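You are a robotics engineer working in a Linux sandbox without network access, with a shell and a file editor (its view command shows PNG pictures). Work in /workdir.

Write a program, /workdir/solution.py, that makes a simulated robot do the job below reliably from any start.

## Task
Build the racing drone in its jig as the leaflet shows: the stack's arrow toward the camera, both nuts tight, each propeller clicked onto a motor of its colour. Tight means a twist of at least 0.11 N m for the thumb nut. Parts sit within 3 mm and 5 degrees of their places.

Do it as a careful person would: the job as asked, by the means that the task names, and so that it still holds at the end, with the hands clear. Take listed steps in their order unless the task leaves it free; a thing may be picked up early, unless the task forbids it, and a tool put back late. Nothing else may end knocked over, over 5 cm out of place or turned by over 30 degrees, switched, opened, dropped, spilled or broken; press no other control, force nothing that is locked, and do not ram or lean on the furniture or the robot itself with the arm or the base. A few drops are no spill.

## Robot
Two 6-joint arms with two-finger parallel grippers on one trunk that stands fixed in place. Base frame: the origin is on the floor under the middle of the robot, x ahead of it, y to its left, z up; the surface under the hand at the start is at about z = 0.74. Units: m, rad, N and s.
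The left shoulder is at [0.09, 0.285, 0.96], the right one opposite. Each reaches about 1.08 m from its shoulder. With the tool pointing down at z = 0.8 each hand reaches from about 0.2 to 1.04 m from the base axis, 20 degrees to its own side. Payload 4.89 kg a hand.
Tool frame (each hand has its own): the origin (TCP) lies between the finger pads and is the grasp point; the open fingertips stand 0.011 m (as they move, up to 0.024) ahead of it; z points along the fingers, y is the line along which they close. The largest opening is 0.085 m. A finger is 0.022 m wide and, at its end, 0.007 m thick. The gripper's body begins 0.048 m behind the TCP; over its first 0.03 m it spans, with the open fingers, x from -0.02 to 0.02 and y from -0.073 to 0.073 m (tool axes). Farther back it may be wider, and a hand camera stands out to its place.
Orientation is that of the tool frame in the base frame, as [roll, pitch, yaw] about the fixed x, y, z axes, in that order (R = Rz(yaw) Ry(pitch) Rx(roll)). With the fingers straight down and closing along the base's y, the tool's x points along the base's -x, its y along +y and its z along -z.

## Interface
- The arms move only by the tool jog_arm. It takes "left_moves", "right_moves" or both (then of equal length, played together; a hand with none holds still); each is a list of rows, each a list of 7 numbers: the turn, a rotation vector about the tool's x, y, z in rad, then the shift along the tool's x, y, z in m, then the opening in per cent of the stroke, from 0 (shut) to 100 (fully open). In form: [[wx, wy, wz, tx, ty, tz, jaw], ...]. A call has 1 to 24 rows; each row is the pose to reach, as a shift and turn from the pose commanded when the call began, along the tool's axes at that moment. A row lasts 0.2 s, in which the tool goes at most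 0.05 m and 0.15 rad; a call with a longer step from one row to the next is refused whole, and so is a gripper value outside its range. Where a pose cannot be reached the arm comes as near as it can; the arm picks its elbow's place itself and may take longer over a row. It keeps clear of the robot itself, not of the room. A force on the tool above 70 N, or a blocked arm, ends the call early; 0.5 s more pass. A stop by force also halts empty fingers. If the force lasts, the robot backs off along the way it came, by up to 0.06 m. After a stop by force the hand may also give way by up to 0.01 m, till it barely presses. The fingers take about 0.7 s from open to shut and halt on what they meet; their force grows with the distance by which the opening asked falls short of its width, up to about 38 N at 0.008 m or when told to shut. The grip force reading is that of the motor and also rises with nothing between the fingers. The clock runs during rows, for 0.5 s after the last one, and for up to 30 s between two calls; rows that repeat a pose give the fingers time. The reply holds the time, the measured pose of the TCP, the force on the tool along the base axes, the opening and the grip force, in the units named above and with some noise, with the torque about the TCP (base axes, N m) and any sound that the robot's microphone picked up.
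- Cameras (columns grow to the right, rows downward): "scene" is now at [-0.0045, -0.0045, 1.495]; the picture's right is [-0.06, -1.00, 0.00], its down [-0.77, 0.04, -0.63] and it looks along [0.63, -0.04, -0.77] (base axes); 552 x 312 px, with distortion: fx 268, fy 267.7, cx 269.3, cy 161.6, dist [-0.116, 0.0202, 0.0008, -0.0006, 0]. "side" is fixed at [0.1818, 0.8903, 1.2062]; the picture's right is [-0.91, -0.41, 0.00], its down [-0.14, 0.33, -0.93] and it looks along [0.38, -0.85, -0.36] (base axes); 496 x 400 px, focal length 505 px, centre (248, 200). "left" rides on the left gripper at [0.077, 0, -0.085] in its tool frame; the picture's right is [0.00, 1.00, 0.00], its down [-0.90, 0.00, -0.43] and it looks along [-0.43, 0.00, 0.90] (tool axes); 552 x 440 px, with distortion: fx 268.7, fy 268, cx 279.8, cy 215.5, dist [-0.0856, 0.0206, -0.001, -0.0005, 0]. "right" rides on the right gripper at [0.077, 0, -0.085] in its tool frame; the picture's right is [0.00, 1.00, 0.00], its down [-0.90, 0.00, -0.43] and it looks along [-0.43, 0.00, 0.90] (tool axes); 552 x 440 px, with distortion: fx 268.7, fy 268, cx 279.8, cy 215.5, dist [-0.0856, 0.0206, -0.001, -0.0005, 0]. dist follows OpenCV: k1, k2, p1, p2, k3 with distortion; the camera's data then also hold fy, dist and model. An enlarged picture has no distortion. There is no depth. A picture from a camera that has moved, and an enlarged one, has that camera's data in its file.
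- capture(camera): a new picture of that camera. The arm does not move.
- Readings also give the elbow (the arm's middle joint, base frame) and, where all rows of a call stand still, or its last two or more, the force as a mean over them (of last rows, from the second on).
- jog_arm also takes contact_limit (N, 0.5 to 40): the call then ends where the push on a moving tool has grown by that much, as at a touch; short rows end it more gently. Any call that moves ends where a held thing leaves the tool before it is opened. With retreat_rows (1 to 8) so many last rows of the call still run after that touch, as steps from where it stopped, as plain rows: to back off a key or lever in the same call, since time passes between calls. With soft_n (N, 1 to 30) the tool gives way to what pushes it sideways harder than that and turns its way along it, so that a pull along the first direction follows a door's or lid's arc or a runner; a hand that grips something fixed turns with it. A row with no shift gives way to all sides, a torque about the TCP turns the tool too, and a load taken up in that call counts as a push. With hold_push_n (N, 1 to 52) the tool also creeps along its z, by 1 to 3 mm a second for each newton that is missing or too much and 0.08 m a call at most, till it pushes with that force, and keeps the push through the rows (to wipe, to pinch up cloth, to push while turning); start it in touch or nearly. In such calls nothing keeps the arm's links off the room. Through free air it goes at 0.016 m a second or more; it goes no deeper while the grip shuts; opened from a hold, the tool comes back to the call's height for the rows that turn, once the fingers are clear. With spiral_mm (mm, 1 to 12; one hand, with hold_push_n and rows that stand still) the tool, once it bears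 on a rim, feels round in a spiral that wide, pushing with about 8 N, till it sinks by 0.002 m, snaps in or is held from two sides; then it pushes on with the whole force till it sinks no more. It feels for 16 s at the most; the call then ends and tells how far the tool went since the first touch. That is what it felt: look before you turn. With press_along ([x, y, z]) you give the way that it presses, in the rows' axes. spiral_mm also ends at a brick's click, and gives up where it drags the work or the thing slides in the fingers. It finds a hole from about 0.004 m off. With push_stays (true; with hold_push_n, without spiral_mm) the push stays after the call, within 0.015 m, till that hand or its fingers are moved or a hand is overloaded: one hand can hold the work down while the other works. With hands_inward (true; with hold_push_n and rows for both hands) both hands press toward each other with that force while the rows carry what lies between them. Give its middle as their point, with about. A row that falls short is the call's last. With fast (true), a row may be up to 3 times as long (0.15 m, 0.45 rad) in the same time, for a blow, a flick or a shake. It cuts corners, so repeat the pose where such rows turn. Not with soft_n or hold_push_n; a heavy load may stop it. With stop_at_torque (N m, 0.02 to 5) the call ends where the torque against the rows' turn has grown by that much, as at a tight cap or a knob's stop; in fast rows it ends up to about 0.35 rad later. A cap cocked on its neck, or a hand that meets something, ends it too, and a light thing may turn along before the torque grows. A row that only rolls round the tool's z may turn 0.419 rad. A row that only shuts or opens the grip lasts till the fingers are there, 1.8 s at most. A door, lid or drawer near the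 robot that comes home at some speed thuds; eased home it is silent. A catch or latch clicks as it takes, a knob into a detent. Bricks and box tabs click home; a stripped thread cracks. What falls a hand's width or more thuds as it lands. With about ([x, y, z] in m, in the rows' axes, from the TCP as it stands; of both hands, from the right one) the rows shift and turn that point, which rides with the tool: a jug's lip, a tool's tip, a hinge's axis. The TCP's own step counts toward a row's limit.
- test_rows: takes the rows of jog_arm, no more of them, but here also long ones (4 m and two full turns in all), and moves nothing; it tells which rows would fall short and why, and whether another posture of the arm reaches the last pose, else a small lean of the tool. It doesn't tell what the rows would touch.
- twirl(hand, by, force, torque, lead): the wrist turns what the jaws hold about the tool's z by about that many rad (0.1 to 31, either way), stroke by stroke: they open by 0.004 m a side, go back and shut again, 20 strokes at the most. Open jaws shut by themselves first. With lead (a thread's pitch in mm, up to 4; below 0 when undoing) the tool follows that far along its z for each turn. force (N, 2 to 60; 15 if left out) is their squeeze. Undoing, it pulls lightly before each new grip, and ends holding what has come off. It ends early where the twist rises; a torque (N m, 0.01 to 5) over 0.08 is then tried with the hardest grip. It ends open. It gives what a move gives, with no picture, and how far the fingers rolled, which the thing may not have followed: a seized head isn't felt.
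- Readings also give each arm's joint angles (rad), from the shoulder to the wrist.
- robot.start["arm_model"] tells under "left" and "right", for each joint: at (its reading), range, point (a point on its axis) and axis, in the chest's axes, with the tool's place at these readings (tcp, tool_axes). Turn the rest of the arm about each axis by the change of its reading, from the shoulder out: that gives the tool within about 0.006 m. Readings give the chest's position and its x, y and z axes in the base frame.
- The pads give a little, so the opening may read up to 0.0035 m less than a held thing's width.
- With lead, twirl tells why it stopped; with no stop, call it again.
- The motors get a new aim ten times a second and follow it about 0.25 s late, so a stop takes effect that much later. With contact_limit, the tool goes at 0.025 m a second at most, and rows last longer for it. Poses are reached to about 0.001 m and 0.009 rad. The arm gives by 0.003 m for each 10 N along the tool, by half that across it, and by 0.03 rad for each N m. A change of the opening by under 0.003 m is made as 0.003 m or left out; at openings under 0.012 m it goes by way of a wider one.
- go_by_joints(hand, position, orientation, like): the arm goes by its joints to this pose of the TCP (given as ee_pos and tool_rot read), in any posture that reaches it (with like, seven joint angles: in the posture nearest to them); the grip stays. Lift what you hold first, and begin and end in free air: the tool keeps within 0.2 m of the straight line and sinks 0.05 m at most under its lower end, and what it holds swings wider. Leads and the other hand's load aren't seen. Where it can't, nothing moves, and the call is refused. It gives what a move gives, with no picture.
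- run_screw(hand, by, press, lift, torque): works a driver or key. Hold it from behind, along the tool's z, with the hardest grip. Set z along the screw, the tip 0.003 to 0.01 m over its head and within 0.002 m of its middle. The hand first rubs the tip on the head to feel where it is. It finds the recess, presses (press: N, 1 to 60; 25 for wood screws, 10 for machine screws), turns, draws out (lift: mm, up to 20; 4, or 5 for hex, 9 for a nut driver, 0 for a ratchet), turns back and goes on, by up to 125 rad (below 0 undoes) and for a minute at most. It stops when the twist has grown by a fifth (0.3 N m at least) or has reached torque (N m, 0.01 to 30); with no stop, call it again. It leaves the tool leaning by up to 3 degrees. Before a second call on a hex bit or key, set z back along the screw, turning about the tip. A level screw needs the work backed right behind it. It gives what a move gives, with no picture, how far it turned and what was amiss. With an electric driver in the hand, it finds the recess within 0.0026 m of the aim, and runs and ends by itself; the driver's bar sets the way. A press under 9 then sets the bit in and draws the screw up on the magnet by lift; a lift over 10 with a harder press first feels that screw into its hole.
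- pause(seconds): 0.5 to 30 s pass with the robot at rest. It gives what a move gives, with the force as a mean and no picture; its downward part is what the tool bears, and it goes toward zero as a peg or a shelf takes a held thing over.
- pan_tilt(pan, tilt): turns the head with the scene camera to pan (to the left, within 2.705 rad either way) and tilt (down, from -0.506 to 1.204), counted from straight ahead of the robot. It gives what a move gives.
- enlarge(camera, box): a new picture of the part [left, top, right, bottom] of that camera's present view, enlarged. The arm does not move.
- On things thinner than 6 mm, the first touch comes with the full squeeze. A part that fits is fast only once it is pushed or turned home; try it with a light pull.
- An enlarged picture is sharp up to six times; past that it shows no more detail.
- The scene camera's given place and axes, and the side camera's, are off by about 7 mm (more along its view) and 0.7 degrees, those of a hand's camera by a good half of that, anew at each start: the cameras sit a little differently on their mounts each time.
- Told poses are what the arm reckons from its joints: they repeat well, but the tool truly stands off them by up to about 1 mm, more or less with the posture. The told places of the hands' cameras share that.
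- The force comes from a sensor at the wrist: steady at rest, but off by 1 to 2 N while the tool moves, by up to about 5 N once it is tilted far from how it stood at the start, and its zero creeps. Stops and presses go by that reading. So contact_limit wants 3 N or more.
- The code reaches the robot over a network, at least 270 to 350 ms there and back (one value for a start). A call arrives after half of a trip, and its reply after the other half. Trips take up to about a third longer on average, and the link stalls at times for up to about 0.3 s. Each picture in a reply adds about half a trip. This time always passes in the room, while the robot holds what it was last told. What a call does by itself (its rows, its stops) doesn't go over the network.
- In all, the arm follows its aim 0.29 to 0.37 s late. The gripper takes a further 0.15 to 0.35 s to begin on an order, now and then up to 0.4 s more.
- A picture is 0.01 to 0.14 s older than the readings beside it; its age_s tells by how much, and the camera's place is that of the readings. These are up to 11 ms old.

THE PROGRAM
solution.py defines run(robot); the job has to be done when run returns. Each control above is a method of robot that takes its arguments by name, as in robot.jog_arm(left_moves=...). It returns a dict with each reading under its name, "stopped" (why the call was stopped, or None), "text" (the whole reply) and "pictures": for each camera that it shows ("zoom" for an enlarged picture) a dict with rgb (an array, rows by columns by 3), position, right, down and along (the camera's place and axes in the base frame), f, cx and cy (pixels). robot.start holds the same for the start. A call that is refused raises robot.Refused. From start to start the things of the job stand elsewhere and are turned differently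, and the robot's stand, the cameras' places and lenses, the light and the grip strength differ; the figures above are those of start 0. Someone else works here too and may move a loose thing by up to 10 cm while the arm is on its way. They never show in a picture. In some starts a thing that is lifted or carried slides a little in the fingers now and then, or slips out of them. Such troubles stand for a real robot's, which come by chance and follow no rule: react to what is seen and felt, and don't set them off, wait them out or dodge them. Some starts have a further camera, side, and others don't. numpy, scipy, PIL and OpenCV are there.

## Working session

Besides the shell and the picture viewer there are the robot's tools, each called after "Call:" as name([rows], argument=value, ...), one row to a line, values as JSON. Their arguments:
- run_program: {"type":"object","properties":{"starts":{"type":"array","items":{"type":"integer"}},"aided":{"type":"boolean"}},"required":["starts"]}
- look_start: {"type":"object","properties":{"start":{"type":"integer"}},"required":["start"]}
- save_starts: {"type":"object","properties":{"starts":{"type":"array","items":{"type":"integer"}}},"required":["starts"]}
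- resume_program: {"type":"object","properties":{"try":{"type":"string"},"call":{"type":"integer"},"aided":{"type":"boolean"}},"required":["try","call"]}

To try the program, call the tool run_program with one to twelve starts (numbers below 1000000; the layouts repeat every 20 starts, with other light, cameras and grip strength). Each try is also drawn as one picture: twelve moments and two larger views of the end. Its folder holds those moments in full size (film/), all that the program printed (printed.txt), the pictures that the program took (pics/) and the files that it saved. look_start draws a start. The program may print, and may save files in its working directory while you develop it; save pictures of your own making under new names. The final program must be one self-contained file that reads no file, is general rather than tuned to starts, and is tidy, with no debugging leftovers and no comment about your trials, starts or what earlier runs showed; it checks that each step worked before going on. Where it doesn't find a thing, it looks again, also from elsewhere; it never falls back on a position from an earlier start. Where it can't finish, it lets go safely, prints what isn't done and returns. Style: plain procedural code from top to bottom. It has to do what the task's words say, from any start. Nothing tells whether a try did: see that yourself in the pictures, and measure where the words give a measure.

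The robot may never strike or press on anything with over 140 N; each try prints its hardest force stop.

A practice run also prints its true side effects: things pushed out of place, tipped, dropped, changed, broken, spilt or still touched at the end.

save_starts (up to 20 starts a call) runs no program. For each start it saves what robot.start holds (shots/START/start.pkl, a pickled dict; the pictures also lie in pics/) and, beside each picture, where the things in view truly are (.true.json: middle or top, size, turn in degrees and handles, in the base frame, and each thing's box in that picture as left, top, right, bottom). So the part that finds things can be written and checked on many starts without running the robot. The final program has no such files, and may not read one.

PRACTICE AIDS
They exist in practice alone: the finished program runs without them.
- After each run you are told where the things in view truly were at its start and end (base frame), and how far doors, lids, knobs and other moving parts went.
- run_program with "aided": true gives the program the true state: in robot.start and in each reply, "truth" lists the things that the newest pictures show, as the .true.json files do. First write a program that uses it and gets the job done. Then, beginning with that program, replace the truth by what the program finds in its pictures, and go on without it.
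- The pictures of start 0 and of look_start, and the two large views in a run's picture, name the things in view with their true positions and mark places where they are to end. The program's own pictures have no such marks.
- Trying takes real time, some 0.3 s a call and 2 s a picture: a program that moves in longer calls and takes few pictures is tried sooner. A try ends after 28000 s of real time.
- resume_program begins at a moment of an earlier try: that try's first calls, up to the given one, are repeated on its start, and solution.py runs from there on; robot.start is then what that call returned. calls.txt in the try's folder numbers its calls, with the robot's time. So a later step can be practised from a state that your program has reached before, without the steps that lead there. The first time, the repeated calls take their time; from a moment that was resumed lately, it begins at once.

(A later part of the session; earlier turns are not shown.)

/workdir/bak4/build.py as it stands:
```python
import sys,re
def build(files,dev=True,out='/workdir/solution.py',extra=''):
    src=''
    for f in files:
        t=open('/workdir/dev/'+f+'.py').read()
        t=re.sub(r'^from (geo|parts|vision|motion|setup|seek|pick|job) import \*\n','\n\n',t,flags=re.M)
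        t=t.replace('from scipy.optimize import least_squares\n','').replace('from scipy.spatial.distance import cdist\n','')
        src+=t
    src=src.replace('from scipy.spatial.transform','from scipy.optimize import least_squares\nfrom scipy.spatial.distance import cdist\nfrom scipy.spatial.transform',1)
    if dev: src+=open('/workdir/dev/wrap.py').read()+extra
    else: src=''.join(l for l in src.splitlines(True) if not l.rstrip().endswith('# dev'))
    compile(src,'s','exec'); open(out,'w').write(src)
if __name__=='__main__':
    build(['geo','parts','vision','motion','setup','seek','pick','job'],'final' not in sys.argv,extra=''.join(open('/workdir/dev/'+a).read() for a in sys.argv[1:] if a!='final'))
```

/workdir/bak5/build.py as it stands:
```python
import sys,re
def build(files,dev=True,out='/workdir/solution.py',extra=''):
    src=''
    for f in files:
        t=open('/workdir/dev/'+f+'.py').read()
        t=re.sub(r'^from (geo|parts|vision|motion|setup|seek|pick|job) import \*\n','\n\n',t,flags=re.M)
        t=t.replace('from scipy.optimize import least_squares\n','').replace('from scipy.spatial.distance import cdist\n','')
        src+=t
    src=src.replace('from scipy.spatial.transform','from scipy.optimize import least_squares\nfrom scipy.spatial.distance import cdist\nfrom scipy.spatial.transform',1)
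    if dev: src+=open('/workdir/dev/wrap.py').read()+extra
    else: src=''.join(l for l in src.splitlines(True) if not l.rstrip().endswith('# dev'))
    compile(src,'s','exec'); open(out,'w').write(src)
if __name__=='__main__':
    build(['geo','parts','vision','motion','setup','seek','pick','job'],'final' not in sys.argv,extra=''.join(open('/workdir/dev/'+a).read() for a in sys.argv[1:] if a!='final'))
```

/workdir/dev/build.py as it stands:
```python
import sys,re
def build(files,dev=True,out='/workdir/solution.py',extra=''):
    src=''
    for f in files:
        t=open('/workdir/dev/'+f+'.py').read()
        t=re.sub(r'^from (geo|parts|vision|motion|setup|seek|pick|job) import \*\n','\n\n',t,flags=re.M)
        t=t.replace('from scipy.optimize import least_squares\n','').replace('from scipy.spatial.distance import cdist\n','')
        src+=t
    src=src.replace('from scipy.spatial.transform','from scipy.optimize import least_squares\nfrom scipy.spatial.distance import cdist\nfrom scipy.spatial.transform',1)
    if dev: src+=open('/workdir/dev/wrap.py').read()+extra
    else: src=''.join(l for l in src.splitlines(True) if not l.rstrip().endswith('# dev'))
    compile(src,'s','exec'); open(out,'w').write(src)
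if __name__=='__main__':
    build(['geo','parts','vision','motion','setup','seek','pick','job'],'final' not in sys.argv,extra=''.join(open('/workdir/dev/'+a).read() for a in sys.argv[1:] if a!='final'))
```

```bash
cd /workdir/dev; mkdir -p ../bak6; cp *.py ../bak6/; python3 build.py x_resume.py; cat pick.py
```

```text
from seek import *
# ---------------------------------------------------------------- picking a part up

DETOUR = 6
HANDOVER_HEIGHT = 1.18
SMALL = ("nut", "camera", "stack", "propeller")


def nearby(world, part, T):
    """The obstacles that the hand may meet while it handles the part at this pose."""
    things = obstacles(world, part)
    return things[:2] + [thing for thing in things[2:] if np.linalg.norm(thing[1][:2, 3] - T[:2, 3]) < 0.25]


def reach_cost(world, hand, part, tool):
    """How awkward this tool pose is for the hand, the more so where a like grip on the part has failed."""
    if abs(wrist_angle(hand, tool)) > WRIST_RANGE:
        return np.inf
    across = max(0, 0.05 - hand["side"] * (tool[1, 3] - world["jig"][1, 3]))
    failures = sum(np.linalg.norm(T[:2, 3] - tool[:2, 3]) < 0.012 and abs(T[:3, 1] @ tool[:3, 1]) > 0.92 for T in part["misses"])
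    return 0.1 * abs(wrist_angle(hand, tool)) + 15 * across + 60 * crowding(hand, tool) + 2 * failures ** 2


def seat_cost(world, hand, part, tool, width):
    """How awkward it is to let go of the part at this tool pose."""
    if abs(wrist_angle(hand, tool)) > WRIST_RANGE:
        return np.inf
    room = clearance(apply(tool, hand_points(width + 5 * MM)), nearby(world, part, tool))
    return 0.3 * abs(wrist_angle(hand, tool)) + 8 * ramp(room, 2 * MM, -2 * MM) + 60 * crowding(hand, tool)


def sunk_in(tool, width, floors):
    """By how much the fingers have to be drawn back to clear these floors."""
    return np.clip(0.5 * MM - clearance(apply(tool, hand_points(width)), floors), 0, 5 * MM) / abs(tool[2, 2])


def finger_room(tool, width, things):
    """What it costs to put the fingers round something this wide and shut them, and the best gap to leave at each side."""
    room, gap = max((min(clearance(apply(tool, hand_points(width + 2 * gap)), things), gap), gap)
                    for gap in (5 * MM, 3.5 * MM, 2 * MM))
    room = min(room, clearance(apply(tool, hand_points(width)), things) + MM)
    return 6 * ramp(room, 3 * MM, 0) + 6 * ramp(room, MM, -MM) + 10 * ramp(room, 0, -8 * MM), gap


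def by_cost(plans):
    return sorted((plan for plan in plans if plan["cost"] < np.inf), key=lambda plan: plan["cost"])


def plan_grasps(world, part, seat, ways=None):
    """Ways to take the part from its upper side, best first.

    Those that don't suit the seat get a lie: they are detours by way of a free place on the table.
    """
    things, plans = nearby(world, part, part["T"]) + [floor_at(table_level(world) - 3 * MM)], []
    for x, yaw, lean, tip, width, liking in ways or part["grips"]:
        width, lean = width * MM, np.radians(lean)
        grasp = flat(x * MM, 0, tip * MM, np.radians(yaw)) @ turn(y=lean) @ DOWN @ shift(z=-fingertip(width))
        tool = part["T"] @ grasp
        sunk = sunk_in(tool, width, things + [floor_at(table_level(world))]) if tip < 0 else 0
        cramp, gap = finger_room(tool @ shift(z=-sunk - 2.5 * MM * (sunk > 0)), width, things)
        cramp += 3 * (sunk > 1.5 * MM) + 10 * (sunk > max(1.5, 1.3 - tip) * MM)
        for name, hand in world["hands"].items():
            seating = liking + min(seat_cost(world, hand, part, T @ grasp, width)
                                   for T in alike(part, seat)[::part["copies"] // 4 or 1])
            plans.append({"cost": cramp + reach_cost(world, hand, part, tool) + 0.1 * liking, "seating": seating,
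                          "hand": name, "grasp": grasp, "width": width, "gap": gap, "cramp": cramp, "tip": tip,
                          "leeway": max(1, 3 - tip)})
    best = {name: min(plan["seating"] for plan in plans if plan["hand"] == name) for name in world["hands"]}
    for plan in plans:
        plan["cost"] += min(plan["seating"], best[plan["hand"]] + DETOUR) - min(best.values())
        if plan["seating"] > best[plan["hand"]] + DETOUR:
            plan["lie"] = np.eye(4)
    return by_cost(plans)


def workable(tool, sideways):
    """Whether the hand, with its camera, can work at the table while it leans like this, at most so far toward a finger."""
    return tool[2, 2] < -0.55 and abs(tool[2, 1]) < sideways and -0.65 < tool[2, 0] < 0.83


def leaning_grasps(part):
    """The part's pinches that can be made where it lies: the tool's pose in its frame, width, depth and the best lie to end in."""
    for place, angles, width, depth in part["pinches"]:
        for side in turned(shift(*np.multiply(place, MM)) @ turn(*np.radians(angles)), (0, np.pi)):
            for lean in np.radians(np.arange(0, 360, 7.5)):
                grasp = side @ turn(y=lean) @ shift(z=depth * MM - fingertip(width * MM))
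                lies = [lie for lie in lies_of(part) if workable(lie @ grasp, 0.66)]
                if lies and workable(part["T"] @ grasp, 0.3):
                    if clearance(hand_points((width + 6) * MM), [(part["model"]["solids"], inv(grasp))]) > 0:
                        yield grasp, width * MM, depth, min(lies, key=tilt_of)


def plan_pinches(world, part):
    """Ways to take the part with a leaning hand so that it can be set down elsewhere, as near to upright as may be.

    Where the fingers are cramped, they may take it with the edges of their pads.
    """
    things, plans = nearby(world, part, part["T"]), []
    floors = [floor_at(max(table_level(world), lowest_of(part, part["T"]) - 3 * MM)), (JIG["solids"][:1], world["jig"])]
    for middle, width, depth, lie in leaning_grasps(part):
        for aside in (0, 7, -7):
            sunk = sunk_in(part["T"] @ middle @ shift(x=aside * MM), width, floors)
            grasp = middle @ shift(aside * MM, 0, -sunk)
            tool = part["T"] @ grasp
            cramp, gap = finger_room(tool, width, things)
            cost = (DETOUR + 0.8 * cramp + 0.4 * sunk / MM + 0.1 * abs(aside) + 5 * tilt_of(lie)
                    + 2 + tool[2, 2] + (lie @ grasp)[2, 2])
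            for name, hand in world["hands"].items():
                plans.append({"cost": cost + reach_cost(world, hand, part, tool), "hand": name, "grasp": grasp,
                              "width": width, "gap": gap, "cramp": cramp, "tip": 2, "leeway": depth, "lie": lie})
            if cramp < 2 and not aside:
                break
    return plans


def ways_to_take(world, part, seat):
    """All plans in the order of their liking."""
    plans = plan_grasps(world, part, seat) if tilt_of(part["T"]) < (0.5 if part["lies"] else 1.1) else []
    yield from (plan for plan in plans if plan["cost"] < DETOUR)
    yield from by_cost([plan for plan in plans if plan["cost"] >= DETOUR] + plan_pinches(world, part))


def choose_grasp(world, part, seat):
    """The best way to take the part that an arm can reach, or None."""
    for _, plan in zip(range(80), ways_to_take(world, part, seat)):
        if reaches(use(world, plan["hand"]), part["T"] @ plan["grasp"]):
            return plan
    return None


def take(world, hand, part, plan):
    """Lower the open fingers round the part and shut them; returns whether they hold it."""
    tool, opening = part["T"] @ plan["grasp"], plan["width"] + 2 * plan["gap"]
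    top = max(outline(part, part["T"])[:, 2].max() + 4 * MM, table_level(world) + LOOSE_HEIGHT)
    over = tool @ shift(z=(top - apply(tool, hand_points(opening))[:, 2].min()) / tool[2, 2])
    set_opening(hand, opening)
    print("take", part["kind"], plan["hand"], "cost", round(plan["cost"], 1), "gap", plan["gap"], untwist(plan["grasp"] @ DOWN).round(3), tool[:3, 3])  # dev
    if travel(world, hand, over):
        return False
    touched = go(hand, shift(*0.7 * (over[:3, 3] - hand["pose"][:3, 3])) @ tool, step=4 * MM, contact_limit=4)
    print("touched", round((inv(hand["pose"]) @ tool)[2, 3] * 1000, 1), hand["force"]) if touched else 0  # dev
    if touched and (inv(hand["pose"]) @ tool)[2, 3] > plan["leeway"] * MM:
        return False
    if touched and plan["tip"] < 0:
        set_opening(hand, 0)
        jog(hand, [hand["aim"]] * 2, hold_push_n=2)
    else:
        if touched:
            go(hand, hand["aim"] @ shift(z=fingertip(opening) - fingertip(plan["width"]) - 0.5 * MM))
        grip(hand, 0)
    if all(abs(hand["opening"] + 1.5 * MM - width) > 4 * MM for width in [plan["width"]] + [way[4] * MM for way in part["grips"]]):
        print("missed", hand["opening"])  # dev
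        return False
    hand["held"], hand["in hand"] = part, inv(shift(z=hand["pose"][2, 3] - tool[2, 3]) @ tool) @ part["T"]
    return True


def lift(hand, height):
    """Draw the held part straight up; returns whether it came freely."""
    return not go(hand, shift(z=height) @ hand["aim"], step=5 * MM, contact_limit=12) and hand["held"] is not None


def scraping(points, path, things):
    """How many of the points go deeper into the things than they are now, summed over these shifts."""
    least = np.minimum(distances(points, things), MM) - MM
    return (distances((path[:, None] + points).reshape(-1, 3), things).reshape(len(path), -1) < least).sum()


def draw_out(world, hand):
    """Lift the held part, first drawing it level from under what lies over it; returns whether it came freely."""
    body = apply(hand["pose"], np.vstack([moving_points(hand), apply(hand["in hand"], hand["held"]["model"]["edges"][:, :3])]))
    things = nearby(world, hand["held"], hand["pose"])
    ways = [np.array([x, y, 2]) * MM for radius in (0, 15, 30, 50) for x, y in ring(0, 0, radius, 12 if radius else 1)]
    paths = [np.vstack([np.linspace(ways[0], way, 8), np.linspace(way, way + (0, 0, 0.045), 36)]) for way in ways]
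    if scraping(body, paths[0], things) > 2:
        way = ways[np.argmin([scraping(body, path, things) + np.linalg.norm(way) / 0.01 for way, path in zip(ways, paths)])]
        print("draw out", hand["held"]["kind"], way, scraping(body, paths[0], things))  # dev
        go(hand, shift(*ways[0]) @ hand["aim"], shift(*way) @ hand["aim"], step=4 * MM, contact_limit=5)
    return hand["held"] is not None and lift(hand, 0.018)


def slide_out(world, part):
    """Put a fingertip on a part that lies too cramped for a grip, and slide it toward open space."""
    points, core, things = outline(part, part["T"]), core_of(part, part["T"]), nearby(world, part, part["T"])
    top = points[np.linalg.norm((points - core)[:, :2], axis=1) < 0.025, 2].max() + fingertip(0)
    taken = np.vstack([outline(other, other["T"]) for other in lying_parts(world) if other is not part])
    way = max((np.array([x, y, 0]) for x, y in ring(0, 0, 0.03, 24)),
              key=lambda way: min(cdist([(core + way)[:2]], taken[:, :2]).min(), leaflet_room(world, points + way) - 0.03) / MM
              - scraping(points, np.linspace(0, way, 10), things))
    options = []
    for yaw in YAWS[::5]:
        tool = tool_pose(*(core + 0.15 * way)[:2], top, yaw)
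        room = clearance(np.vstack([apply(tool, hand_points(0)) + share * way for share in (0, 0.5, 1)]), things)
        options += [(reach_cost(world, hand, part, tool) + 20 * ramp(room, 3 * MM, -3 * MM), name, tool)
                    for name, hand in world["hands"].items()]
    _, name, tool = min(options, key=lambda option: option[0])
    print("slide", part["kind"], name, way, round(_, 1), untwist(tool @ DOWN))  # dev
    hand = use(world, name)
    set_opening(hand, 0)
    if not travel(world, hand, shift(z=0.03) @ tool) and go(hand, shift(z=-4 * MM) @ tool, step=3 * MM, contact_limit=3):
        print("met at", hand["pose"][2, 3] - top)  # dev
        if hand["pose"][2, 3] < top + 4 * MM:
            go(hand, shift(*way) @ hand["aim"], step=2 * MM, hold_push_n=4)
            part["T"] = shift(*way) @ part["T"]
    rise(world, hand)
    part["sure"] = False


def let_go(world, hand):
    """Open a little if the fingers are shut, and rise clear."""
    if hand["held"]:
        give_up_hold(hand, hand["pose"])
    if hand["jaw"] == 0:
        grip(hand, hand["opening"] + 6.5 * MM)
    rise(world, hand)


def measure_in_hand(world, hand, fresh=False):
    """Look how the held part sits in the fingers; returns whether it shows there.

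    A part that has just been taken may sit a little off along the pads. Later it may have slid and pivoted.
    """
    part = hand["held"]
    view = look(world, hand, outline(part, hand["pose"] @ hand["in hand"]))
    now, pads = view["tool"] @ hand["in hand"], view["tool"] @ shift(z=fingertip(hand["opening"]) - 3 * MM)
    slid = [pads @ twist((0, pitch, 0, 0, 0, sink)) @ inv(pads) @ now
            for pitch in np.arange(-0.2, 0.21, 0.025) for sink in np.arange(-1, 5.1, 0.75) * MM]
    along, down = (3 * MM, 0.05 * MM) if fresh else (0.05 * MM, 2 * MM)
    fits = [measure(part["model"], [now], [view], 5 * MM * fresh, (0.005, 0.005, 0.01, along, 2 * MM, down)),
            measure(part["model"], [now] + slid, [view], 0, (0.01, 0.02, 0.01, 0.05 * MM, 2 * MM, 2 * MM)),
            measure(part["model"], [now] + slid[::4], [view], 5 * MM, (0.02, 0.05, 0.03, 3 * MM, 2 * MM, MM))]
    T, share = fits[np.argmax([fit[1] - doubt for fit, doubt in zip(fits, (0, 0.08, 0.12))])]
    print("in hand", [round(float(fit[1]), 2) for fit in fits], round(share, 2), (untwist(inv(now) @ T) * 1000).round(1), "open", hand["opening"])  # dev
    if share > 0.35:
        hand["in hand"] = inv(view["tool"]) @ T
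    return share > 0.35


def put_aside(world, hand, lie=np.eye(4)):
    """Set the held part down on a free piece of the table, lying this way. If that is not upright, it is turned."""
    part, tool = hand["held"], lie @ inv(hand["in hand"])
    tool = turn(z=yaw_of(hand["aim"] @ DOWN) - yaw_of(tool @ DOWN)) @ tool
    body = moving_points(hand)
    low = apply(tool, body)[:, 2].min()
    foot = body[apply(tool, body)[:, 2] < low + LOOSE_HEIGHT][::3]
    taken = np.vstack([outline(other, other["T"]) for other in lying_parts(world)] + world["stands"]
                      + [apply(world["jig"], JIG["edges"][:, :3])])
    farthest, turning, options = (0.16, -0.002, []) if tilt_of(lie) < 0.5 else (0.02, 0.01, [])
    for x in np.arange(-0.16, 0.11, 0.02):
        for y in np.arange(0.16, 0.43, 0.02):
            for yaw in np.radians((0, 45, -45, 90, -90)):
                T = flat(*apply(world["jig"], (x, hand["side"] * y, -JIG_THICKNESS - low)), yaw) @ tool
                spread = apply(inv(world["jig"]) @ T, foot)[:, 0]
                within_reach = not crowding(hand, T) and not crowding(hand, shift(*T[:3, 3] - (0.02, 0, 0)))
                if within_reach and abs(wrist_angle(hand, T)) < WRIST_RANGE - 0.3 and -0.2 < spread.min() and spread.max() < farthest:
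                    room = min(cdist(apply(T, foot)[:, :2], taken[::2, :2]).min(), leaflet_room(world, apply(T, body)), 0.035)
                    options.append((room - 0.03 * np.linalg.norm(T[:2, 3] - hand["aim"][:2, 3]) + turning * abs(yaw), T))
    goals = [T for _, T in sorted(options, key=lambda option: -option[0])]
    goal = next((T for T in goals[:60:3] if reaches(hand, T)), goals[0])
    print("aside", part["kind"], untwist(goal @ DOWN).round(3))  # dev
    if not travel(world, hand, shift(z=0.02) @ goal) and hand["held"]:
        go(hand, shift(z=-4 * MM) @ goal, step=1.5 * MM, contact_limit=3)
    let_go(world, hand)


def watch(world, part, plan):
    """Look at the part just before taking it; returns whether it lies about as it was thought to."""
    hand, expected, yaw = use(world, plan["hand"]), middle_of(part), yaw_of(part["T"] @ plan["grasp"] @ DOWN)
    set_opening(hand, plan["width"] + 2 * plan["gap"])
    if part["sort"] != "mid plate" and tilt_of(part["T"]) < 0.5 and go_and_watch(world, hand, expected, yaw):
        if track(world, part, look(world, hand)):
            return True
    part["sure"] = locate(world, part, look_twice(world, hand, expected, yaw), expected)
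    return part["sure"] and np.linalg.norm(middle_of(part) - expected) < 0.02


def pick(world, part, seat):
    """Find the part, take it and lift it. Returns the hand that holds it."""
    slides = 0
    for _ in range(14):
        if not part["sure"]:
            seek(world, part)
        plan = choose_grasp(world, part, seat)
        if plan and not part["fresh"]:
            if not watch(world, part, plan):
                continue
            plan = choose_grasp(world, part, seat)
        part["fresh"] = False
        if part["upside down"] and turn_over(world, part):
            continue
        if not plan:
            part["sure"] = False
            continue
        if plan["cramp"] > 5 and len(part["misses"]) > 2 * slides and gap_on_pins(part, seat) == np.inf and part["sort"] in SMALL:
            slide_out(world, part)
            slides += 1
            continue
        hand, tool = use(world, plan["hand"]), part["T"] @ plan["grasp"]
        if "lie" in plan:
            if take(world, hand, part, plan) and draw_out(world, hand):
                put_aside(world, hand, plan["lie"])
                continue
        else:
            if part["sort"] == "nut":
                spin = turn(z=yaw_of(plan["grasp"] @ DOWN))
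                part["T"], plan["grasp"] = part["T"] @ spin, inv(spin) @ plan["grasp"]
            if take(world, hand, part, plan) and measure_in_hand(world, hand, fresh=True) and draw_out(world, hand):
                return hand
        let_go(world, hand)
        part["sure"] = False
        part["misses"].append(tool)
    raise OutOfReach(f"the {part['kind']} could not be picked up")


def level_pose(x, y, bearing):
    """A tool pose high over the bench, with the fingers pointing level along this bearing and the camera below them."""
    return flat(x, y, HANDOVER_HEIGHT, bearing) @ turn(y=-np.pi / 2) @ DOWN


def hand_over(world, giver):
    """Pass the held part to the other hand, which takes it from beneath.

    Both hands go back to their sides. Returns the other hand.
    """
    part, side = giver["held"], giver["side"]
    taker = world["hands"]["right" if side > 0 else "left"]
    opposite, back = shift(z=2 * fingertip(giver["opening"])) @ turn(y=np.pi), shift(z=-0.06)
    park(world, giver)
    homes, ahead = (giver["aim"], taker["aim"]), level_pose(0.55, -side * 0.25, 0)
    if giver["held"] and not go(giver, level_pose(0.48, side * 0.05, side * 0.87) @ opposite, step=0.025):
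        beside, past = np.multiply(part["passing"][2:], MM)
        meeting = giver["pose"] @ shift(core_of(part, giver["in hand"])[0] + beside, 0, -past) @ opposite
        set_opening(taker, giver["opening"] + 7 * MM)
        if not go(taker, ahead, meeting @ back) and not go(taker, meeting @ shift(z=-8 * MM - past), step=0.01):
            touched = go(taker, meeting @ shift(z=1.5 * MM), step=MM, contact_limit=3)
            print("met", touched, (untwist(inv(meeting) @ taker["pose"]) * 1000).round(1), taker["force"], giver["force"])  # dev
            go(taker, taker["aim"] @ shift(z=-1.5 * MM))
            grip(taker, 0)
            print("shut", (untwist(inv(meeting) @ taker["pose"]) * 1000).round(1), taker["opening"], taker["force"])  # dev
            if abs(taker["opening"] - giver["opening"]) < 3 * MM:
                give_up_hold(giver, giver["pose"])
                grip(giver, giver["opening"] + 7 * MM)
                height = outline(part, np.eye(4))[:, 2].max()
                taker["held"], taker["in hand"] = part, inv(meeting) @ part["T"] @ shift(z=height) @ turn(y=np.pi)
            else:
                grip(taker, giver["opening"] + 7 * MM)
        go(taker, taker["aim"] @ back, step=0.01)
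        go(taker, ahead, homes[1], step=0.025)
    go(giver, homes[0], step=0.025)
    return taker


def turn_over(world, part):
    """Lift an upside-down part and lay it on the table the right way up; returns whether there was a way to try."""
    plans = plan_grasps(world, part, part["T"], grips((0,), (0, 180), *part["passing"][:2]))
    if not plans or plans[0]["cost"] > 3 * DETOUR or tilt_of(part["T"]) > 0.3:
        return False
    hand = use(world, plans[0]["hand"])
    if take(world, hand, part, plans[0]) and lift(hand, 0.022):
        for holder in (hand_over(world, hand), hand):
            if holder["held"]:
                put_aside(world, holder)
    else:
        part["misses"].append(part["T"] @ plans[0]["grasp"])
        let_go(world, hand)
    part["sure"] = part["upside down"] = False
    return True
```

```bash
cd /workdir/dev; cat job.py; cat wrap.py
```

```text
from pick import *
# ---------------------------------------------------------------- setting it on its seat

NUT_TORQUE = 0.16
NUT_PITCH = 0.8
NUT_WIDTH = 17.6 * MM


def measure_anchors(world, anchors, views, blockers):
    """Measure the parts that a seat belongs to, each from where the one before it turned out to be."""
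    moved = np.eye(4)
    for anchor in anchors:
        first = anchor is anchors[0]
        swings = (0, -0.015, 0.015, -0.03, 0.03) if anchor["sort"] == "arm" else (0,)
        slack = (2e-3, 2e-3, 0.01, 2 * MM, 2 * MM, 0.05 * MM) if first else (1e-3, 1e-3, 3e-3, 0.5 * MM, 0.5 * MM, 0.05 * MM)
        T, share = measure(anchor["model"], turned(moved @ anchor["T"], swings), views, (3 if first else 0.8) * MM,
                           slack, obstacles(world, anchor)[2:] + blockers)
        print("anchor", anchor["kind"], round(share, 2), (untwist(inv(anchor["T"]) @ T) * 1000).round(1))  # dev
        if share < 0.3 and first:
            return False
        T = T if share >= 0.3 else moved @ anchor["T"]
        T = flat(*T[:2, 3], anchor["T"][2, 3], yaw_of(T))
        moved, anchor["T"] = T @ inv(anchor["T"]), T
    return True


def sight_seat(world, hand, anchors, offset):
    """Bring the held part beside its seat and measure both. Returns the seat, or None if that fails."""
    part = hand["held"]
    offset = min(alike(part, offset),
                 key=lambda T: seat_cost(world, hand, part, anchors[-1]["T"] @ T @ inv(hand["in hand"]), hand["opening"]))
    for x, y in np.multiply(part["sight"], [(1, 1), (1, -1), (1.3, 1.3), (1.3, -1.3)]) * MM:
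        seat = anchors[-1]["T"] @ offset
        tool = seat @ inv(hand["in hand"])
        goal = shift(*holes_of(part, seat).mean(0) - tool[:3, 3]) @ tool @ shift(-x, -y)
        goal = at_height(goal, cruising_height(world, hand))
        if abs(wrist_angle(hand, goal)) > WRIST_RANGE + 0.05 or leaflet_room(world, apply(goal, moving_points(hand))) < 0.01:
            continue
        travel(world, hand, goal)
        if not hand["held"] or not measure_in_hand(world, hand):
            return None
        pins = np.vstack([holes_of(part, seat @ shift(z=z * MM)) for z in (0, part["entry"])])
        view = look(world, hand, pins, 30 * MM)
        if measure_anchors(world, anchors, [view], [(part["model"]["solids"], view["tool"] @ hand["in hand"])]):
            return anchors[-1]["T"] @ offset
    return None


def line_up(world, hand, seat):
    """Hold the part just above its pins, with its holes over them; returns whether that worked."""
    part = hand["held"]
    wanted = seat @ shift(z=(part["entry"] + 3) * MM)
    if travel(world, hand, shift(z=5 * MM) @ wanted @ inv(hand["in hand"])):
        return False
    go(hand, wanted @ inv(hand["in hand"]), step=2 * MM, contact_limit=4)
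    if not hand["held"] or not measure_in_hand(world, hand):
        return False
    for allowed in np.arange(0.35, 1.2, 0.15) * MM:
        now = hand["pose"] @ hand["in hand"]
        askew = wrap(yaw_of(now) - yaw_of(wanted))
        if part["sort"] == "nut":
            wanted, askew = wanted @ turn(z=askew), 0
        miss = np.linalg.norm((holes_of(part, now) - holes_of(part, wanted))[:, :2], axis=1).max()
        print("miss", ((holes_of(part, now) - holes_of(part, wanted)) * 1000).round(2).tolist(), "tilt", round(tilt_of(now), 3))  # dev
        if miss < allowed and max(tilt_of(now), abs(askew)) < 0.015:
            break
        change = untwist(inv(hand["pose"]) @ wanted @ inv(hand["in hand"]))
        go(hand, hand["aim"] @ twist(change * (0.7 if miss < MM and tilt_of(now) < 0.02 else 1)), step=4 * MM)
    return hand["held"] is not None


def wiggle(hand, radius, unloaded):
    """Circle the held part a little under a light push, then give way to what pushes it sideways."""
    centre = hand["aim"]
    circle = [shift(radius * np.cos(a), radius * np.sin(a)) @ centre for a in np.arange(9) * np.pi / 4]
    jog(hand, circle + [centre], hold_push_n=3, press_along=[*map(float, -centre[2, :3])])
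    push = hand["force"] - unloaded
    print("wiggled", hand["pose"][:3, 3], push.round(1))  # dev
    go(hand, shift(*push[:2] * 0.15 * MM, 1.6 * MM) @ hand["aim"])


def lower(hand, seat):
    """Feel the held part down its pins; returns whether it got down. A nut that meets no thread is upside down."""
    part, unloaded = hand["held"], hand["force"]
    height = holes_of(part, hand["pose"] @ hand["in hand"])[:, 2].mean() - seat[2, 3]
    floor, lowest = hand["pose"][2, 3] - height, hand["aim"][2, 3] - height - 0.8 * MM
    for radius in (0, 0.8 * MM, 1.4 * MM, 2 * MM):
        if radius:
            wiggle(hand, radius, unloaded)
        go(hand, at_height(hand["aim"], lowest), step=1.2 * MM, contact_limit=4)
        print("lowered to", round((hand["pose"][2, 3] - floor) * 1000, 1), (hand["force"] - unloaded).round(1), "open", hand["opening"])  # dev
        if not hand["held"] or hand["pose"][2, 3] - floor < (part["rest"] + 0.8) * MM:
            break
    part["upside down"] = hand["held"] is part and part["sort"] == "nut" and hand["pose"][2, 3] - floor < 4 * MM
    return hand["held"] is part and hand["pose"][2, 3] - floor < (part["rest"] + 2.5) * MM


def set_down(world, hand, anchors, offset):
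    """Put the held part on its seat and keep hold of it. If that fails, the hand ends empty."""
    part = hand["held"]
    for _ in range(3):
        seat = sight_seat(world, hand, anchors, offset)
        if seat is None or not line_up(world, hand, seat):
            break
        clear = hand["aim"][2, 3] + 3 * MM
        if lower(hand, seat):
            return True
        if not hand["held"] or not lift(hand, clear - hand["aim"][2, 3]):
            let_go(world, hand)
            return False
    if hand["held"]:
        put_aside(world, hand)
    else:
        let_go(world, hand)
    return False


def tighten(hand, level):
    """Run the nut between the fingers down its stud to this level. One that spins on and on is upside down."""
    nut = hand["held"]
    jog(hand, [hand["aim"]] * 2, hold_push_n=8, spiral_mm=3)
    if not hand["held"]:
        return
    give_up_hold(hand, hand["pose"])
    for _ in range(5):
        reply = hand["robot"].twirl(hand=hand["name"], by=31, force=15, torque=NUT_TORQUE, lead=NUT_PITCH)
        take_readings(hand, reply)
        hand["aim"] = hand["pose"]
        set_opening(hand, hand["opening"])
        print("twirl", hand["pose"][:3, 3], hand["opening"], hand["force"])  # dev
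        if reply["stopped"]:
            nut["fastened"] = "torque asked" in reply["stopped"]
            return
        go(hand, at_height(hand["aim"], level + 5 * MM + fingertip(NUT_WIDTH)), step=2 * MM, contact_limit=4)
    nut["upside down"] = True


def press(world, hand, part, forces):
    """Press on the part with the shut fingertips, with one force after the other until something clicks.

    Returns whether they met it where it was thought to be.
    """
    crown = apply(part["T"], np.multiply(part["crown"], MM))
    top = tool_pose(*crown + (0, 0, fingertip(0)), yaw_of(hand["aim"] @ DOWN))
    grip(hand, 0)
    met = not travel(world, hand, shift(z=5 * MM) @ top) and go(hand, shift(z=-7 * MM) @ top, step=1.5 * MM, contact_limit=4)
    for force in forces if met else ():
        jog(hand, [hand["aim"]] * 7, hold_push_n=force)
        print("pressed", force, round((hand["pose"][2, 3] - top[2, 3]) * 1000, 1), hand["force"], hand["clicked"])  # dev
        if hand["clicked"]:
            break
    rise(world, hand)
    return bool(met)


def inspect(world, hand, part, anchors, offset):
    """Look from two sides how the part sits on its seat."""
    views = look_twice(world, hand, middle_of(part), yaw_of(hand["aim"] @ DOWN), outline(part, part["T"]))
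    measure_anchors(world, anchors, views, [])
    seat = min(alike(part, anchors[-1]["T"] @ offset), key=lambda T: abs(wrap(yaw_of(T) - yaw_of(part["T"]))))
    starts = [seat @ flat(0, 0, z * MM, yaw) for z in (0, 3, 6) for yaw in (0, -0.025, 0.025)]
    T, share = measure(part["model"], starts, views, 2 * MM, (0.03, 0.03, 0.03, 3 * MM, 3 * MM, 3 * MM), obstacles(world, part)[2:])
    print("seated?", part["kind"], round(share, 2), ((holes_of(part, T) - holes_of(part, seat)) * 1000).round(1).tolist(), untwist(inv(seat) @ T)[:3].round(3))  # dev
    part["sure"] = share > 0.35 and gap_on_pins({**part, "T": T}, seat) < np.inf
    if part["sure"]:
        part["T"] = T
        part["upside down"] = lacks_marks(part, views)


def make_fast(world, hand, part, anchors, offset):
    """Fasten or let go of the part that is on its pins, and see how it sits. A propeller only clicks the right way up."""
    if part["sort"] == "nut" and hand["held"] and not part["upside down"]:
        tighten(hand, (anchors[-1]["T"] @ offset)[2, 3])
    let_go(world, hand)
    if part["sort"] == "propeller":
        met = press(world, hand, part, (20, 30, 40, 50))
        part["fastened"], part["upside down"] = hand["clicked"], met and not hand["clicked"]
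    if part["sort"] == "propeller" or part["upside down"]:
        part.update(T=flat(*(anchors[-1]["T"] @ offset)[:3, 3], yaw_of(part["T"])), sure=part["fastened"] or part["upside down"])
        return
    inspect(world, hand, part, anchors, offset)
    stands_high = part["sure"] and gap_on_pins(part, anchors[-1]["T"] @ offset) > 1.6 * MM
    if stands_high and part["sort"] != "nut" and not part["upside down"]:
        press(world, hand, part, (6,))
        inspect(world, hand, part, anchors, offset)


def clear_seat(world, part, seat):
    """Put aside the loose parts that lie where this one is to go."""
    way = np.vstack([outline(part, shift(z=z * MM) @ seat) for z in (0, 10, 20)])
    for other in lying_parts(world):
        margin = (12 if other["sort"] == "mid plate" else 2) * MM
        if other is not part and not other["placed"] and clearance(way, [(other["model"]["solids"], other["T"])]) < margin:
            put_aside(world, pick(world, other, other["T"]))


def fit(world, kind, anchors, offset):
    """One step of the leaflet: a part of this kind goes to this offset from the last of the anchors."""
    seat = anchors[-1]["T"] @ offset
    loose = [part for part in world["parts"] if part["kind"] == kind and not part["placed"]]
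    costs = [min([plan["cost"] for plan in plan_grasps(world, part, seat)] + [40]) if part["sure"] else 50 for part in loose]
    part = loose[np.argmin(costs)]
    clear_seat(world, part, seat)
    for _ in range(12):
        if not part["sure"]:
            seek(world, part)
        if part["upside down"] and turn_over(world, part):
            continue
        seat = anchors[-1]["T"] @ offset
        gap = gap_on_pins(part, seat)
        if gap < 2.5 * MM and not part["upside down"] and (part["fastened"] or part["sort"] not in ("nut", "propeller")):
            part.update(T=flat(*part["T"][:2, 3], seat[2, 3], yaw_of(part["T"])), placed=True)
            print("done:", kind)
            return part
        if gap < np.inf and part["sort"] == "nut":
            plan = plan_grasps(world, part, seat)[0]
            hand = use(world, plan["hand"])
            take(world, hand, part, plan)
        else:
            hand = pick(world, part, seat)
            hand["clicked"] = False
            if not set_down(world, hand, anchors, offset):
                continue
        make_fast(world, hand, part, anchors, offset)
    raise Unfinished(f"the {kind} does not stay on its seat")


def build(world):
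    """The leaflet's steps in their order."""
    bottom = world["parts"][0]
    arms = [fit(world, colour + " arm", [bottom], flat(0, 0, 2.9 * MM, np.radians(yaw)))
            for colour, yaw in (("blue", -135), ("red", -45), ("blue", 45), ("red", 135))]
    mid = fit(world, "mid plate", [bottom], shift(z=8.9 * MM))
    fit(world, "stack", [mid], shift(z=2.8 * MM))
    fit(world, "camera", [mid], shift(-59.6 * MM, 0, 2.8 * MM))
    top = fit(world, "top plate", [mid, bottom], shift(z=37.8 * MM))
    for x in (-40, 40):
        fit(world, "nut", [top, bottom], shift(x * MM, 0, 40.2 * MM))
    motors = sorted(arms, key=lambda arm: -arm["T"][1, 0] - 0.3 * arm["T"][0, 0])
    for turn_number, arm in enumerate(motors):
        try:
            fit(world, arm["kind"].replace("arm", "propeller"), [arm], shift(128 * MM, 0, 25.1 * MM))
        except OutOfReach:
            if turn_number >= len(arms):
                raise
            motors.append(arm)


def run(robot):
    world = {"hands": {name: new_hand(robot, name) for name in ("left", "right")}, "parts": [], "stands": [], "bumps": 0}
    try:
        find_bench(world, robot)
        survey(world)
        build(world)
    except (Unfinished, robot.Refused) as reason:
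        undone = [part["kind"] for part in world["parts"] if not part["placed"]] or ["all parts"]
        print(f"Not finished: {reason}. Still to fit: {', '.join(undone)}.")
    if "leaflet" in world:
        for hand in world["hands"].values():
            if hand["held"]:
                put_aside(world, hand)
            park(world, hand)


# ---- development wrapper
import pickle as _pickle, time as _time, traceback as _tb
np.set_printoptions(precision=4, suppress=True, linewidth=200)
_LOG = []
_TR = open("trace.txt", "w")
def _trace(*a):
    _print(*a, file=_TR); _TR.flush()
class _Proxy:
    def __init__(s, r):
        s.r = r; s.start = r.start; s.Refused = r.Refused; s.t = r.start["t"]; s.n = 0; s.limit = s.t + 2400
        _LOG.append(("start", {}, r.start))
    def __getattr__(s, name):
        if name.startswith("__"): raise AttributeError(name)
        def call(**kw):
            if s.t > s.limit: raise RuntimeError("watchdog")
            rep = getattr(s.r, name)(**kw); s.n += 1
            _LOG.append((name, kw, rep)); s.t = rep.get("t", s.t)
            extra = [l for l in rep.get("text", "").split("\n") if l and not l.startswith(("left", "right", "chest", "head", "t:", "stops so far"))]
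            if name in ("jog_arm", "twirl", "pause") and extra:
                _trace(f"[{s.n}]    {name}:", " | ".join(extra))
            return rep
        return call
_print = print
_P = [None]
def print(*a, **k):
    _trace(f"[{_P[0].n} {_P[0].t:.0f}s]", *a)
    if str(a[0]).startswith("Not fin"): _print(*a)
_run = run
def run(robot):
    _P[0] = _Proxy(robot); t = _time.time()
    try: _run(_P[0])
    except Exception: _trace(_tb.format_exc()); _print(_tb.format_exc()[-600:])
    finally:
        for _, _, rep in _LOG:
            for p in (rep.get("pictures") or {}).values():
                p["rgb"] = cv2.imencode(".png", p["rgb"])[1]
        _pickle.dump(_LOG, open("log.pkl", "wb"))
        _print("real", round(_time.time() - t), "cpu", round(_time.process_time()), "sim", _P[0].t, "calls", _P[0].n)
```

Call:
resume_program(try="019_start75", call=338)

```text
start 75: the program ran to its end; ended at 1132 s after 138 calls; force stops 0; side effects: racer was pushed out of place; racer nut is still touched; picture: runs/025_start75/film.png
truly, at the start (base frame, m): red motor arm middle [0.385, 0.271, 0.756], turned 1.0 degrees; blue motor arm middle [0.649, 0.206, 0.756], turned 103.0 degrees; red motor arm middle [0.741, 0.376, 0.756], turned -172.0 degrees; blue motor arm middle [0.398, 0.195, 0.756], turned 25.0 degrees; mid plate middle [0.748, -0.278, 0.754], turned -171.0 degrees; top plate middle [0.664, -0.275, 0.754], turned -171.0 degrees; flight stack middle [0.616, 0.342, 0.746], turned -179.0 degrees; flight camera middle [0.577, 0.192, 0.751], turned -118.0 degrees; red racing propeller middle [0.372, -0.118, 0.761], turned 61.0 degrees; blue racing propeller middle [0.445, -0.166, 0.761], turned 54.0 degrees; red racing propeller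 middle [0.408, -0.142, 0.761], turned 59.0 degrees; blue racing propeller middle [0.482, -0.19, 0.761], turned 57.0 degrees; thumb nut middle [0.548, 0.256, 0.746], turned 42.0 degrees; thumb nut middle [0.525, 0.2, 0.746], turned 28.0 degrees; bottom plate middle [0.521, 0.015, 0.776], turned -90.0 degrees; propeller stand middle [0.427, -0.154, 0.751], turned -123.0 degrees
truly, at the end (base frame, m): red motor arm middle [0.548, -0.565, 0.927], turned 5.0 degrees; blue motor arm middle [0.465, -0.493, 0.938], turned 96.0 degrees; red motor arm middle [0.395, -0.574, 0.951], turned -177.0 degrees; blue motor arm middle [0.477, -0.648, 0.94], turned -87.0 degrees; mid plate middle [0.472, -0.573, 0.951], turned -42.0 degrees; top plate middle [0.476, -0.571, 0.968], turned -42.0 degrees; flight stack middle [0.473, -0.571, 0.945], turned -42.0 degrees; flight camera middle [0.432, -0.619, 0.955], turned -42.0 degrees; red racing propeller middle [0.414, -0.328, 0.761], turned 88.0 degrees; blue racing propeller middle [0.539, -0.42, 0.745], turned -115.0 degrees; red racing propeller middle [0.353, -0.354, 0.745], turned 2.0 degrees; blue racing propeller middle [0.544, -0.352, 0.761], turned 102.0 degrees; thumb nut middle [0.548, 0.256, 0.746], turned 42.0 degrees; thumb nut middle [0.451, -0.6, 0.978], turned -157.0 degrees; bottom plate middle [0.469, -0.574, 0.948], turned -42.0 degrees; shirt tub middle [0.482, -0.765, 0.782], turned -180.0 degrees
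Not finished: experiment over at the nut
real 1126 cpu 202 sim 1131.9 calls 138
```

```bash
cd /workdir; cut -c1-220 runs/025_start75/trace.txt | head -120
```

```text
[0 707s] snapshot /workdir/dev/snaps/019_start75_338.pkl
[7 720s] locate nut [0.72, 0.72, 0.72, 0.72] [-0.4989  0.2092  2.2545  0.5229  0.0495  0.7507]
[9 754s] take nut left cost 15.4 gap 0.002 [ 0.    -0.     0.    -0.    -0.     0.029] [0.5146 0.0584 0.7772]
[11]    jog_arm: stopped in row 7 (left hand): the force on the tool changed by as much as was asked; the commanded pose now lies on the row's line, as far along as the tool got
[11 761s] touched 11.2 [ 0.6  0.5 -1.8]
[18 770s] locate nut [0.71, 0.71, 0.72, 0.73] [-0.4605  0.3865 -1.0047  0.5177  0.0514  0.7501]
[19 770s] slide nut left [0.0039 0.0297 0.    ] 0.2 [ 0.     -0.      0.      0.5214  0.057   0.7887]
[21]    jog_arm: stopped in row 12 (left hand): the force on the tool changed by as much as was asked; the commanded pose now lies on the row's line, as far along as the tool got
[21 807s] met at 0.0035889403082767224
[29 819s] locate nut [0.74, 0.74, 0.76, 0.77] [ 0.2593 -0.0843  2.3948  0.5178  0.0543  0.7399]
[30 819s] take nut left cost 18.7 gap 0.002 [-0.    -0.    -0.    -0.     0.     0.029] [0.5178 0.0543 0.7692]
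[32]    jog_arm: stopped in row 2 (left hand): the force on the tool changed by as much as was asked; the commanded pose now lies on the row's line, as far along as the tool got
[32 853s] touched 40.4 [-1.1  1.5  2.9]
[33 855s] RESYNC [ 0.6  0.   1.9  0.  -0.8 -7.8] [0.  0.5 0.7]
[39 861s] locate nut [0.71, 0.74, 0.75, 0.76] [0.363  0.4645 1.641  0.5179 0.0514 0.749 ]
[40 861s] take nut left cost 20.3 gap 0.002 [-0.103 -0.103 -1.568  0.     0.004  0.033] [0.5312 0.054  0.7796]
[42]    jog_arm: stopped in row 2 (left hand): the force on the tool changed by as much as was asked; the commanded pose now lies on the row's line, as far along as the tool got
[42 895s] touched 27.9 [ 1.3 -0.7  2.4]
[49 904s] locate nut [0.71, 0.71, 0.72, 0.72] [0.5435 0.6116 1.6815 0.5178 0.051  0.7502]
[50 904s] slide nut left [0.0039 0.0297 0.    ] 4.5 [-0.     -0.     -1.5708  0.5223  0.0561  0.7886]
[52]    jog_arm: stopped in row 12 (left hand): the force on the tool changed by as much as was asked; the commanded pose now lies on the row's line, as far along as the tool got
[52 942s] met at 0.0037906121860277198
[60 956s] locate nut [0.86, 0.86, 0.87, 0.87] [ 0.0069 -0.3007 -1.0403  0.5213  0.0596  0.7533]
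[61 956s] take nut left cost 6.8 gap 0.005 [-0.    -0.    -0.785 -0.005  0.005  0.029] [0.5231 0.0663 0.7825]
[66 974s] aside nut [-0.    -0.    -1.833  0.53   0.202  0.769]
[68]    jog_arm: stopped in row 15 (left hand): the force on the tool changed by as much as was asked; the commanded pose now lies on the row's line, as far along as the tool got
[76 994s] locate nut [0.9, 0.91, 0.91, 0.91] [ 0.1303 -0.1808 -1.8669  0.5306  0.1959  0.741 ]
[77 994s] take nut left cost 0.1 gap 0.005 [ 0.    -0.     0.    -0.    -0.     0.029] [0.5309 0.1959 0.7692]
[81 1006s] in hand [0.5, 0.57, 0.61] 0.5 [ 0.4  0.  -0.  -0.6 -0.1 -0. ] open 0.0176
[84 1012s] in hand [0.51, 0.65, 0.66] 0.65 [   0.9 -158.4    0.1    1.1    0.1   -0.1] open 0.0176
[85 1012s] anchor top plate 0.92 [-0.  -0.4 -5.7 -1.5  0.6  0. ]
[85 1012s] anchor bottom plate 1.0 [-0.1 -0.2 -7.2  1.1  0.1 -0. ]
[88 1017s] in hand [0.62, 0.65, 0.59] 0.62 [-0.1 -0.6 -0.  -0.   0.   0.1] open 0.0176
[88 1017s] miss [[0.98, 0.67, -0.61]] tilt 0.005
[89 1019s] miss [[-0.49, -0.07, 0.43]] tilt 0.005
[90]    jog_arm: stopped in row 6 (left hand): the force on the tool changed by as much as was asked; the commanded pose now lies on the row's line, as far along as the tool got
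[90 1021s] lowered to 9.0 [-0.2 -1.  -0.1] open 0.0176
[91 1024s] wiggled [0.4918 0.0126 0.8279] [ 0.4 -2.4 -0.2]
[93 1028s] lowered to 0.7 [-0.6 -0.6  1.8] open 0.0176
[95 1031s] take nut left cost 0.8 gap 0.005 [ 0.    -0.     0.    -0.     0.     0.031] [0.4882 0.0149 0.823 ]
[105 1062s] met None [1.8 2.4 1.  1.7 0.2 1. ] [1.  0.3 0.3] [ 3.7 -2.7 -0.4]
[107 1065s] shut [-5.2  2.4  1.   1.7 -0.  -0.1] 0.0176 [ 2.2 -1.7  0.7]
[113 1082s] aside nut [ 0.    -0.    -0.     0.446 -0.404  0.77 ]
[115]    jog_arm: stopped in row 15 (right hand): the force on the tool changed by as much as was asked; the commanded pose now lies on the row's line, as far along as the tool got
[123 1100s] locate nut [0.98, 0.98, 0.98, 0.98] [ 0.0369  0.0007  2.8225  0.4503 -0.4042  0.7392]
[124 1100s] take nut right cost 0.1 gap 0.005 [-0.    -0.    -0.    -0.    -0.     0.029] [ 0.4501 -0.4042  0.7692]
[128 1110s] in hand [0.84, 0.84, 0.91] 0.84 [ 0.  -0.  -0.  -1.  -0.4  0. ] open 0.0168
[131 1118s] in hand [0.79, 0.82, 0.91] 0.79 [-0.3 -0.9 -0.  -0.  -0.   0.1] open 0.0168
[132 1118s] anchor top plate 0.86 [-0.3 -0.3 -3.   1.6  0.3  0. ]
[132 1118s] anchor bottom plate 0.81 [-0.1 -0.1 -2.7 -1.6 -0.   0. ]
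[135 1123s] in hand [0.84, 0.87, 0.91] 0.84 [-0.2 -0.4 -0.  -0.   0.  -0. ] open 0.0168
[135 1123s] miss [[-0.06, 0.44, 0.57]] tilt 0.001
[136 1125s] miss [[-0.06, 0.24, -0.73]] tilt 0.001
[137]    jog_arm: stopped in row 9 (right hand): the force on the tool changed by as much as was asked; the commanded pose now lies on the row's line, as far along as the tool got
[137 1127s] lowered to 4.7 [-0.2  0.5  0.2] open 0.0168
[137 1127s] Not finished: experiment over at the nut
```

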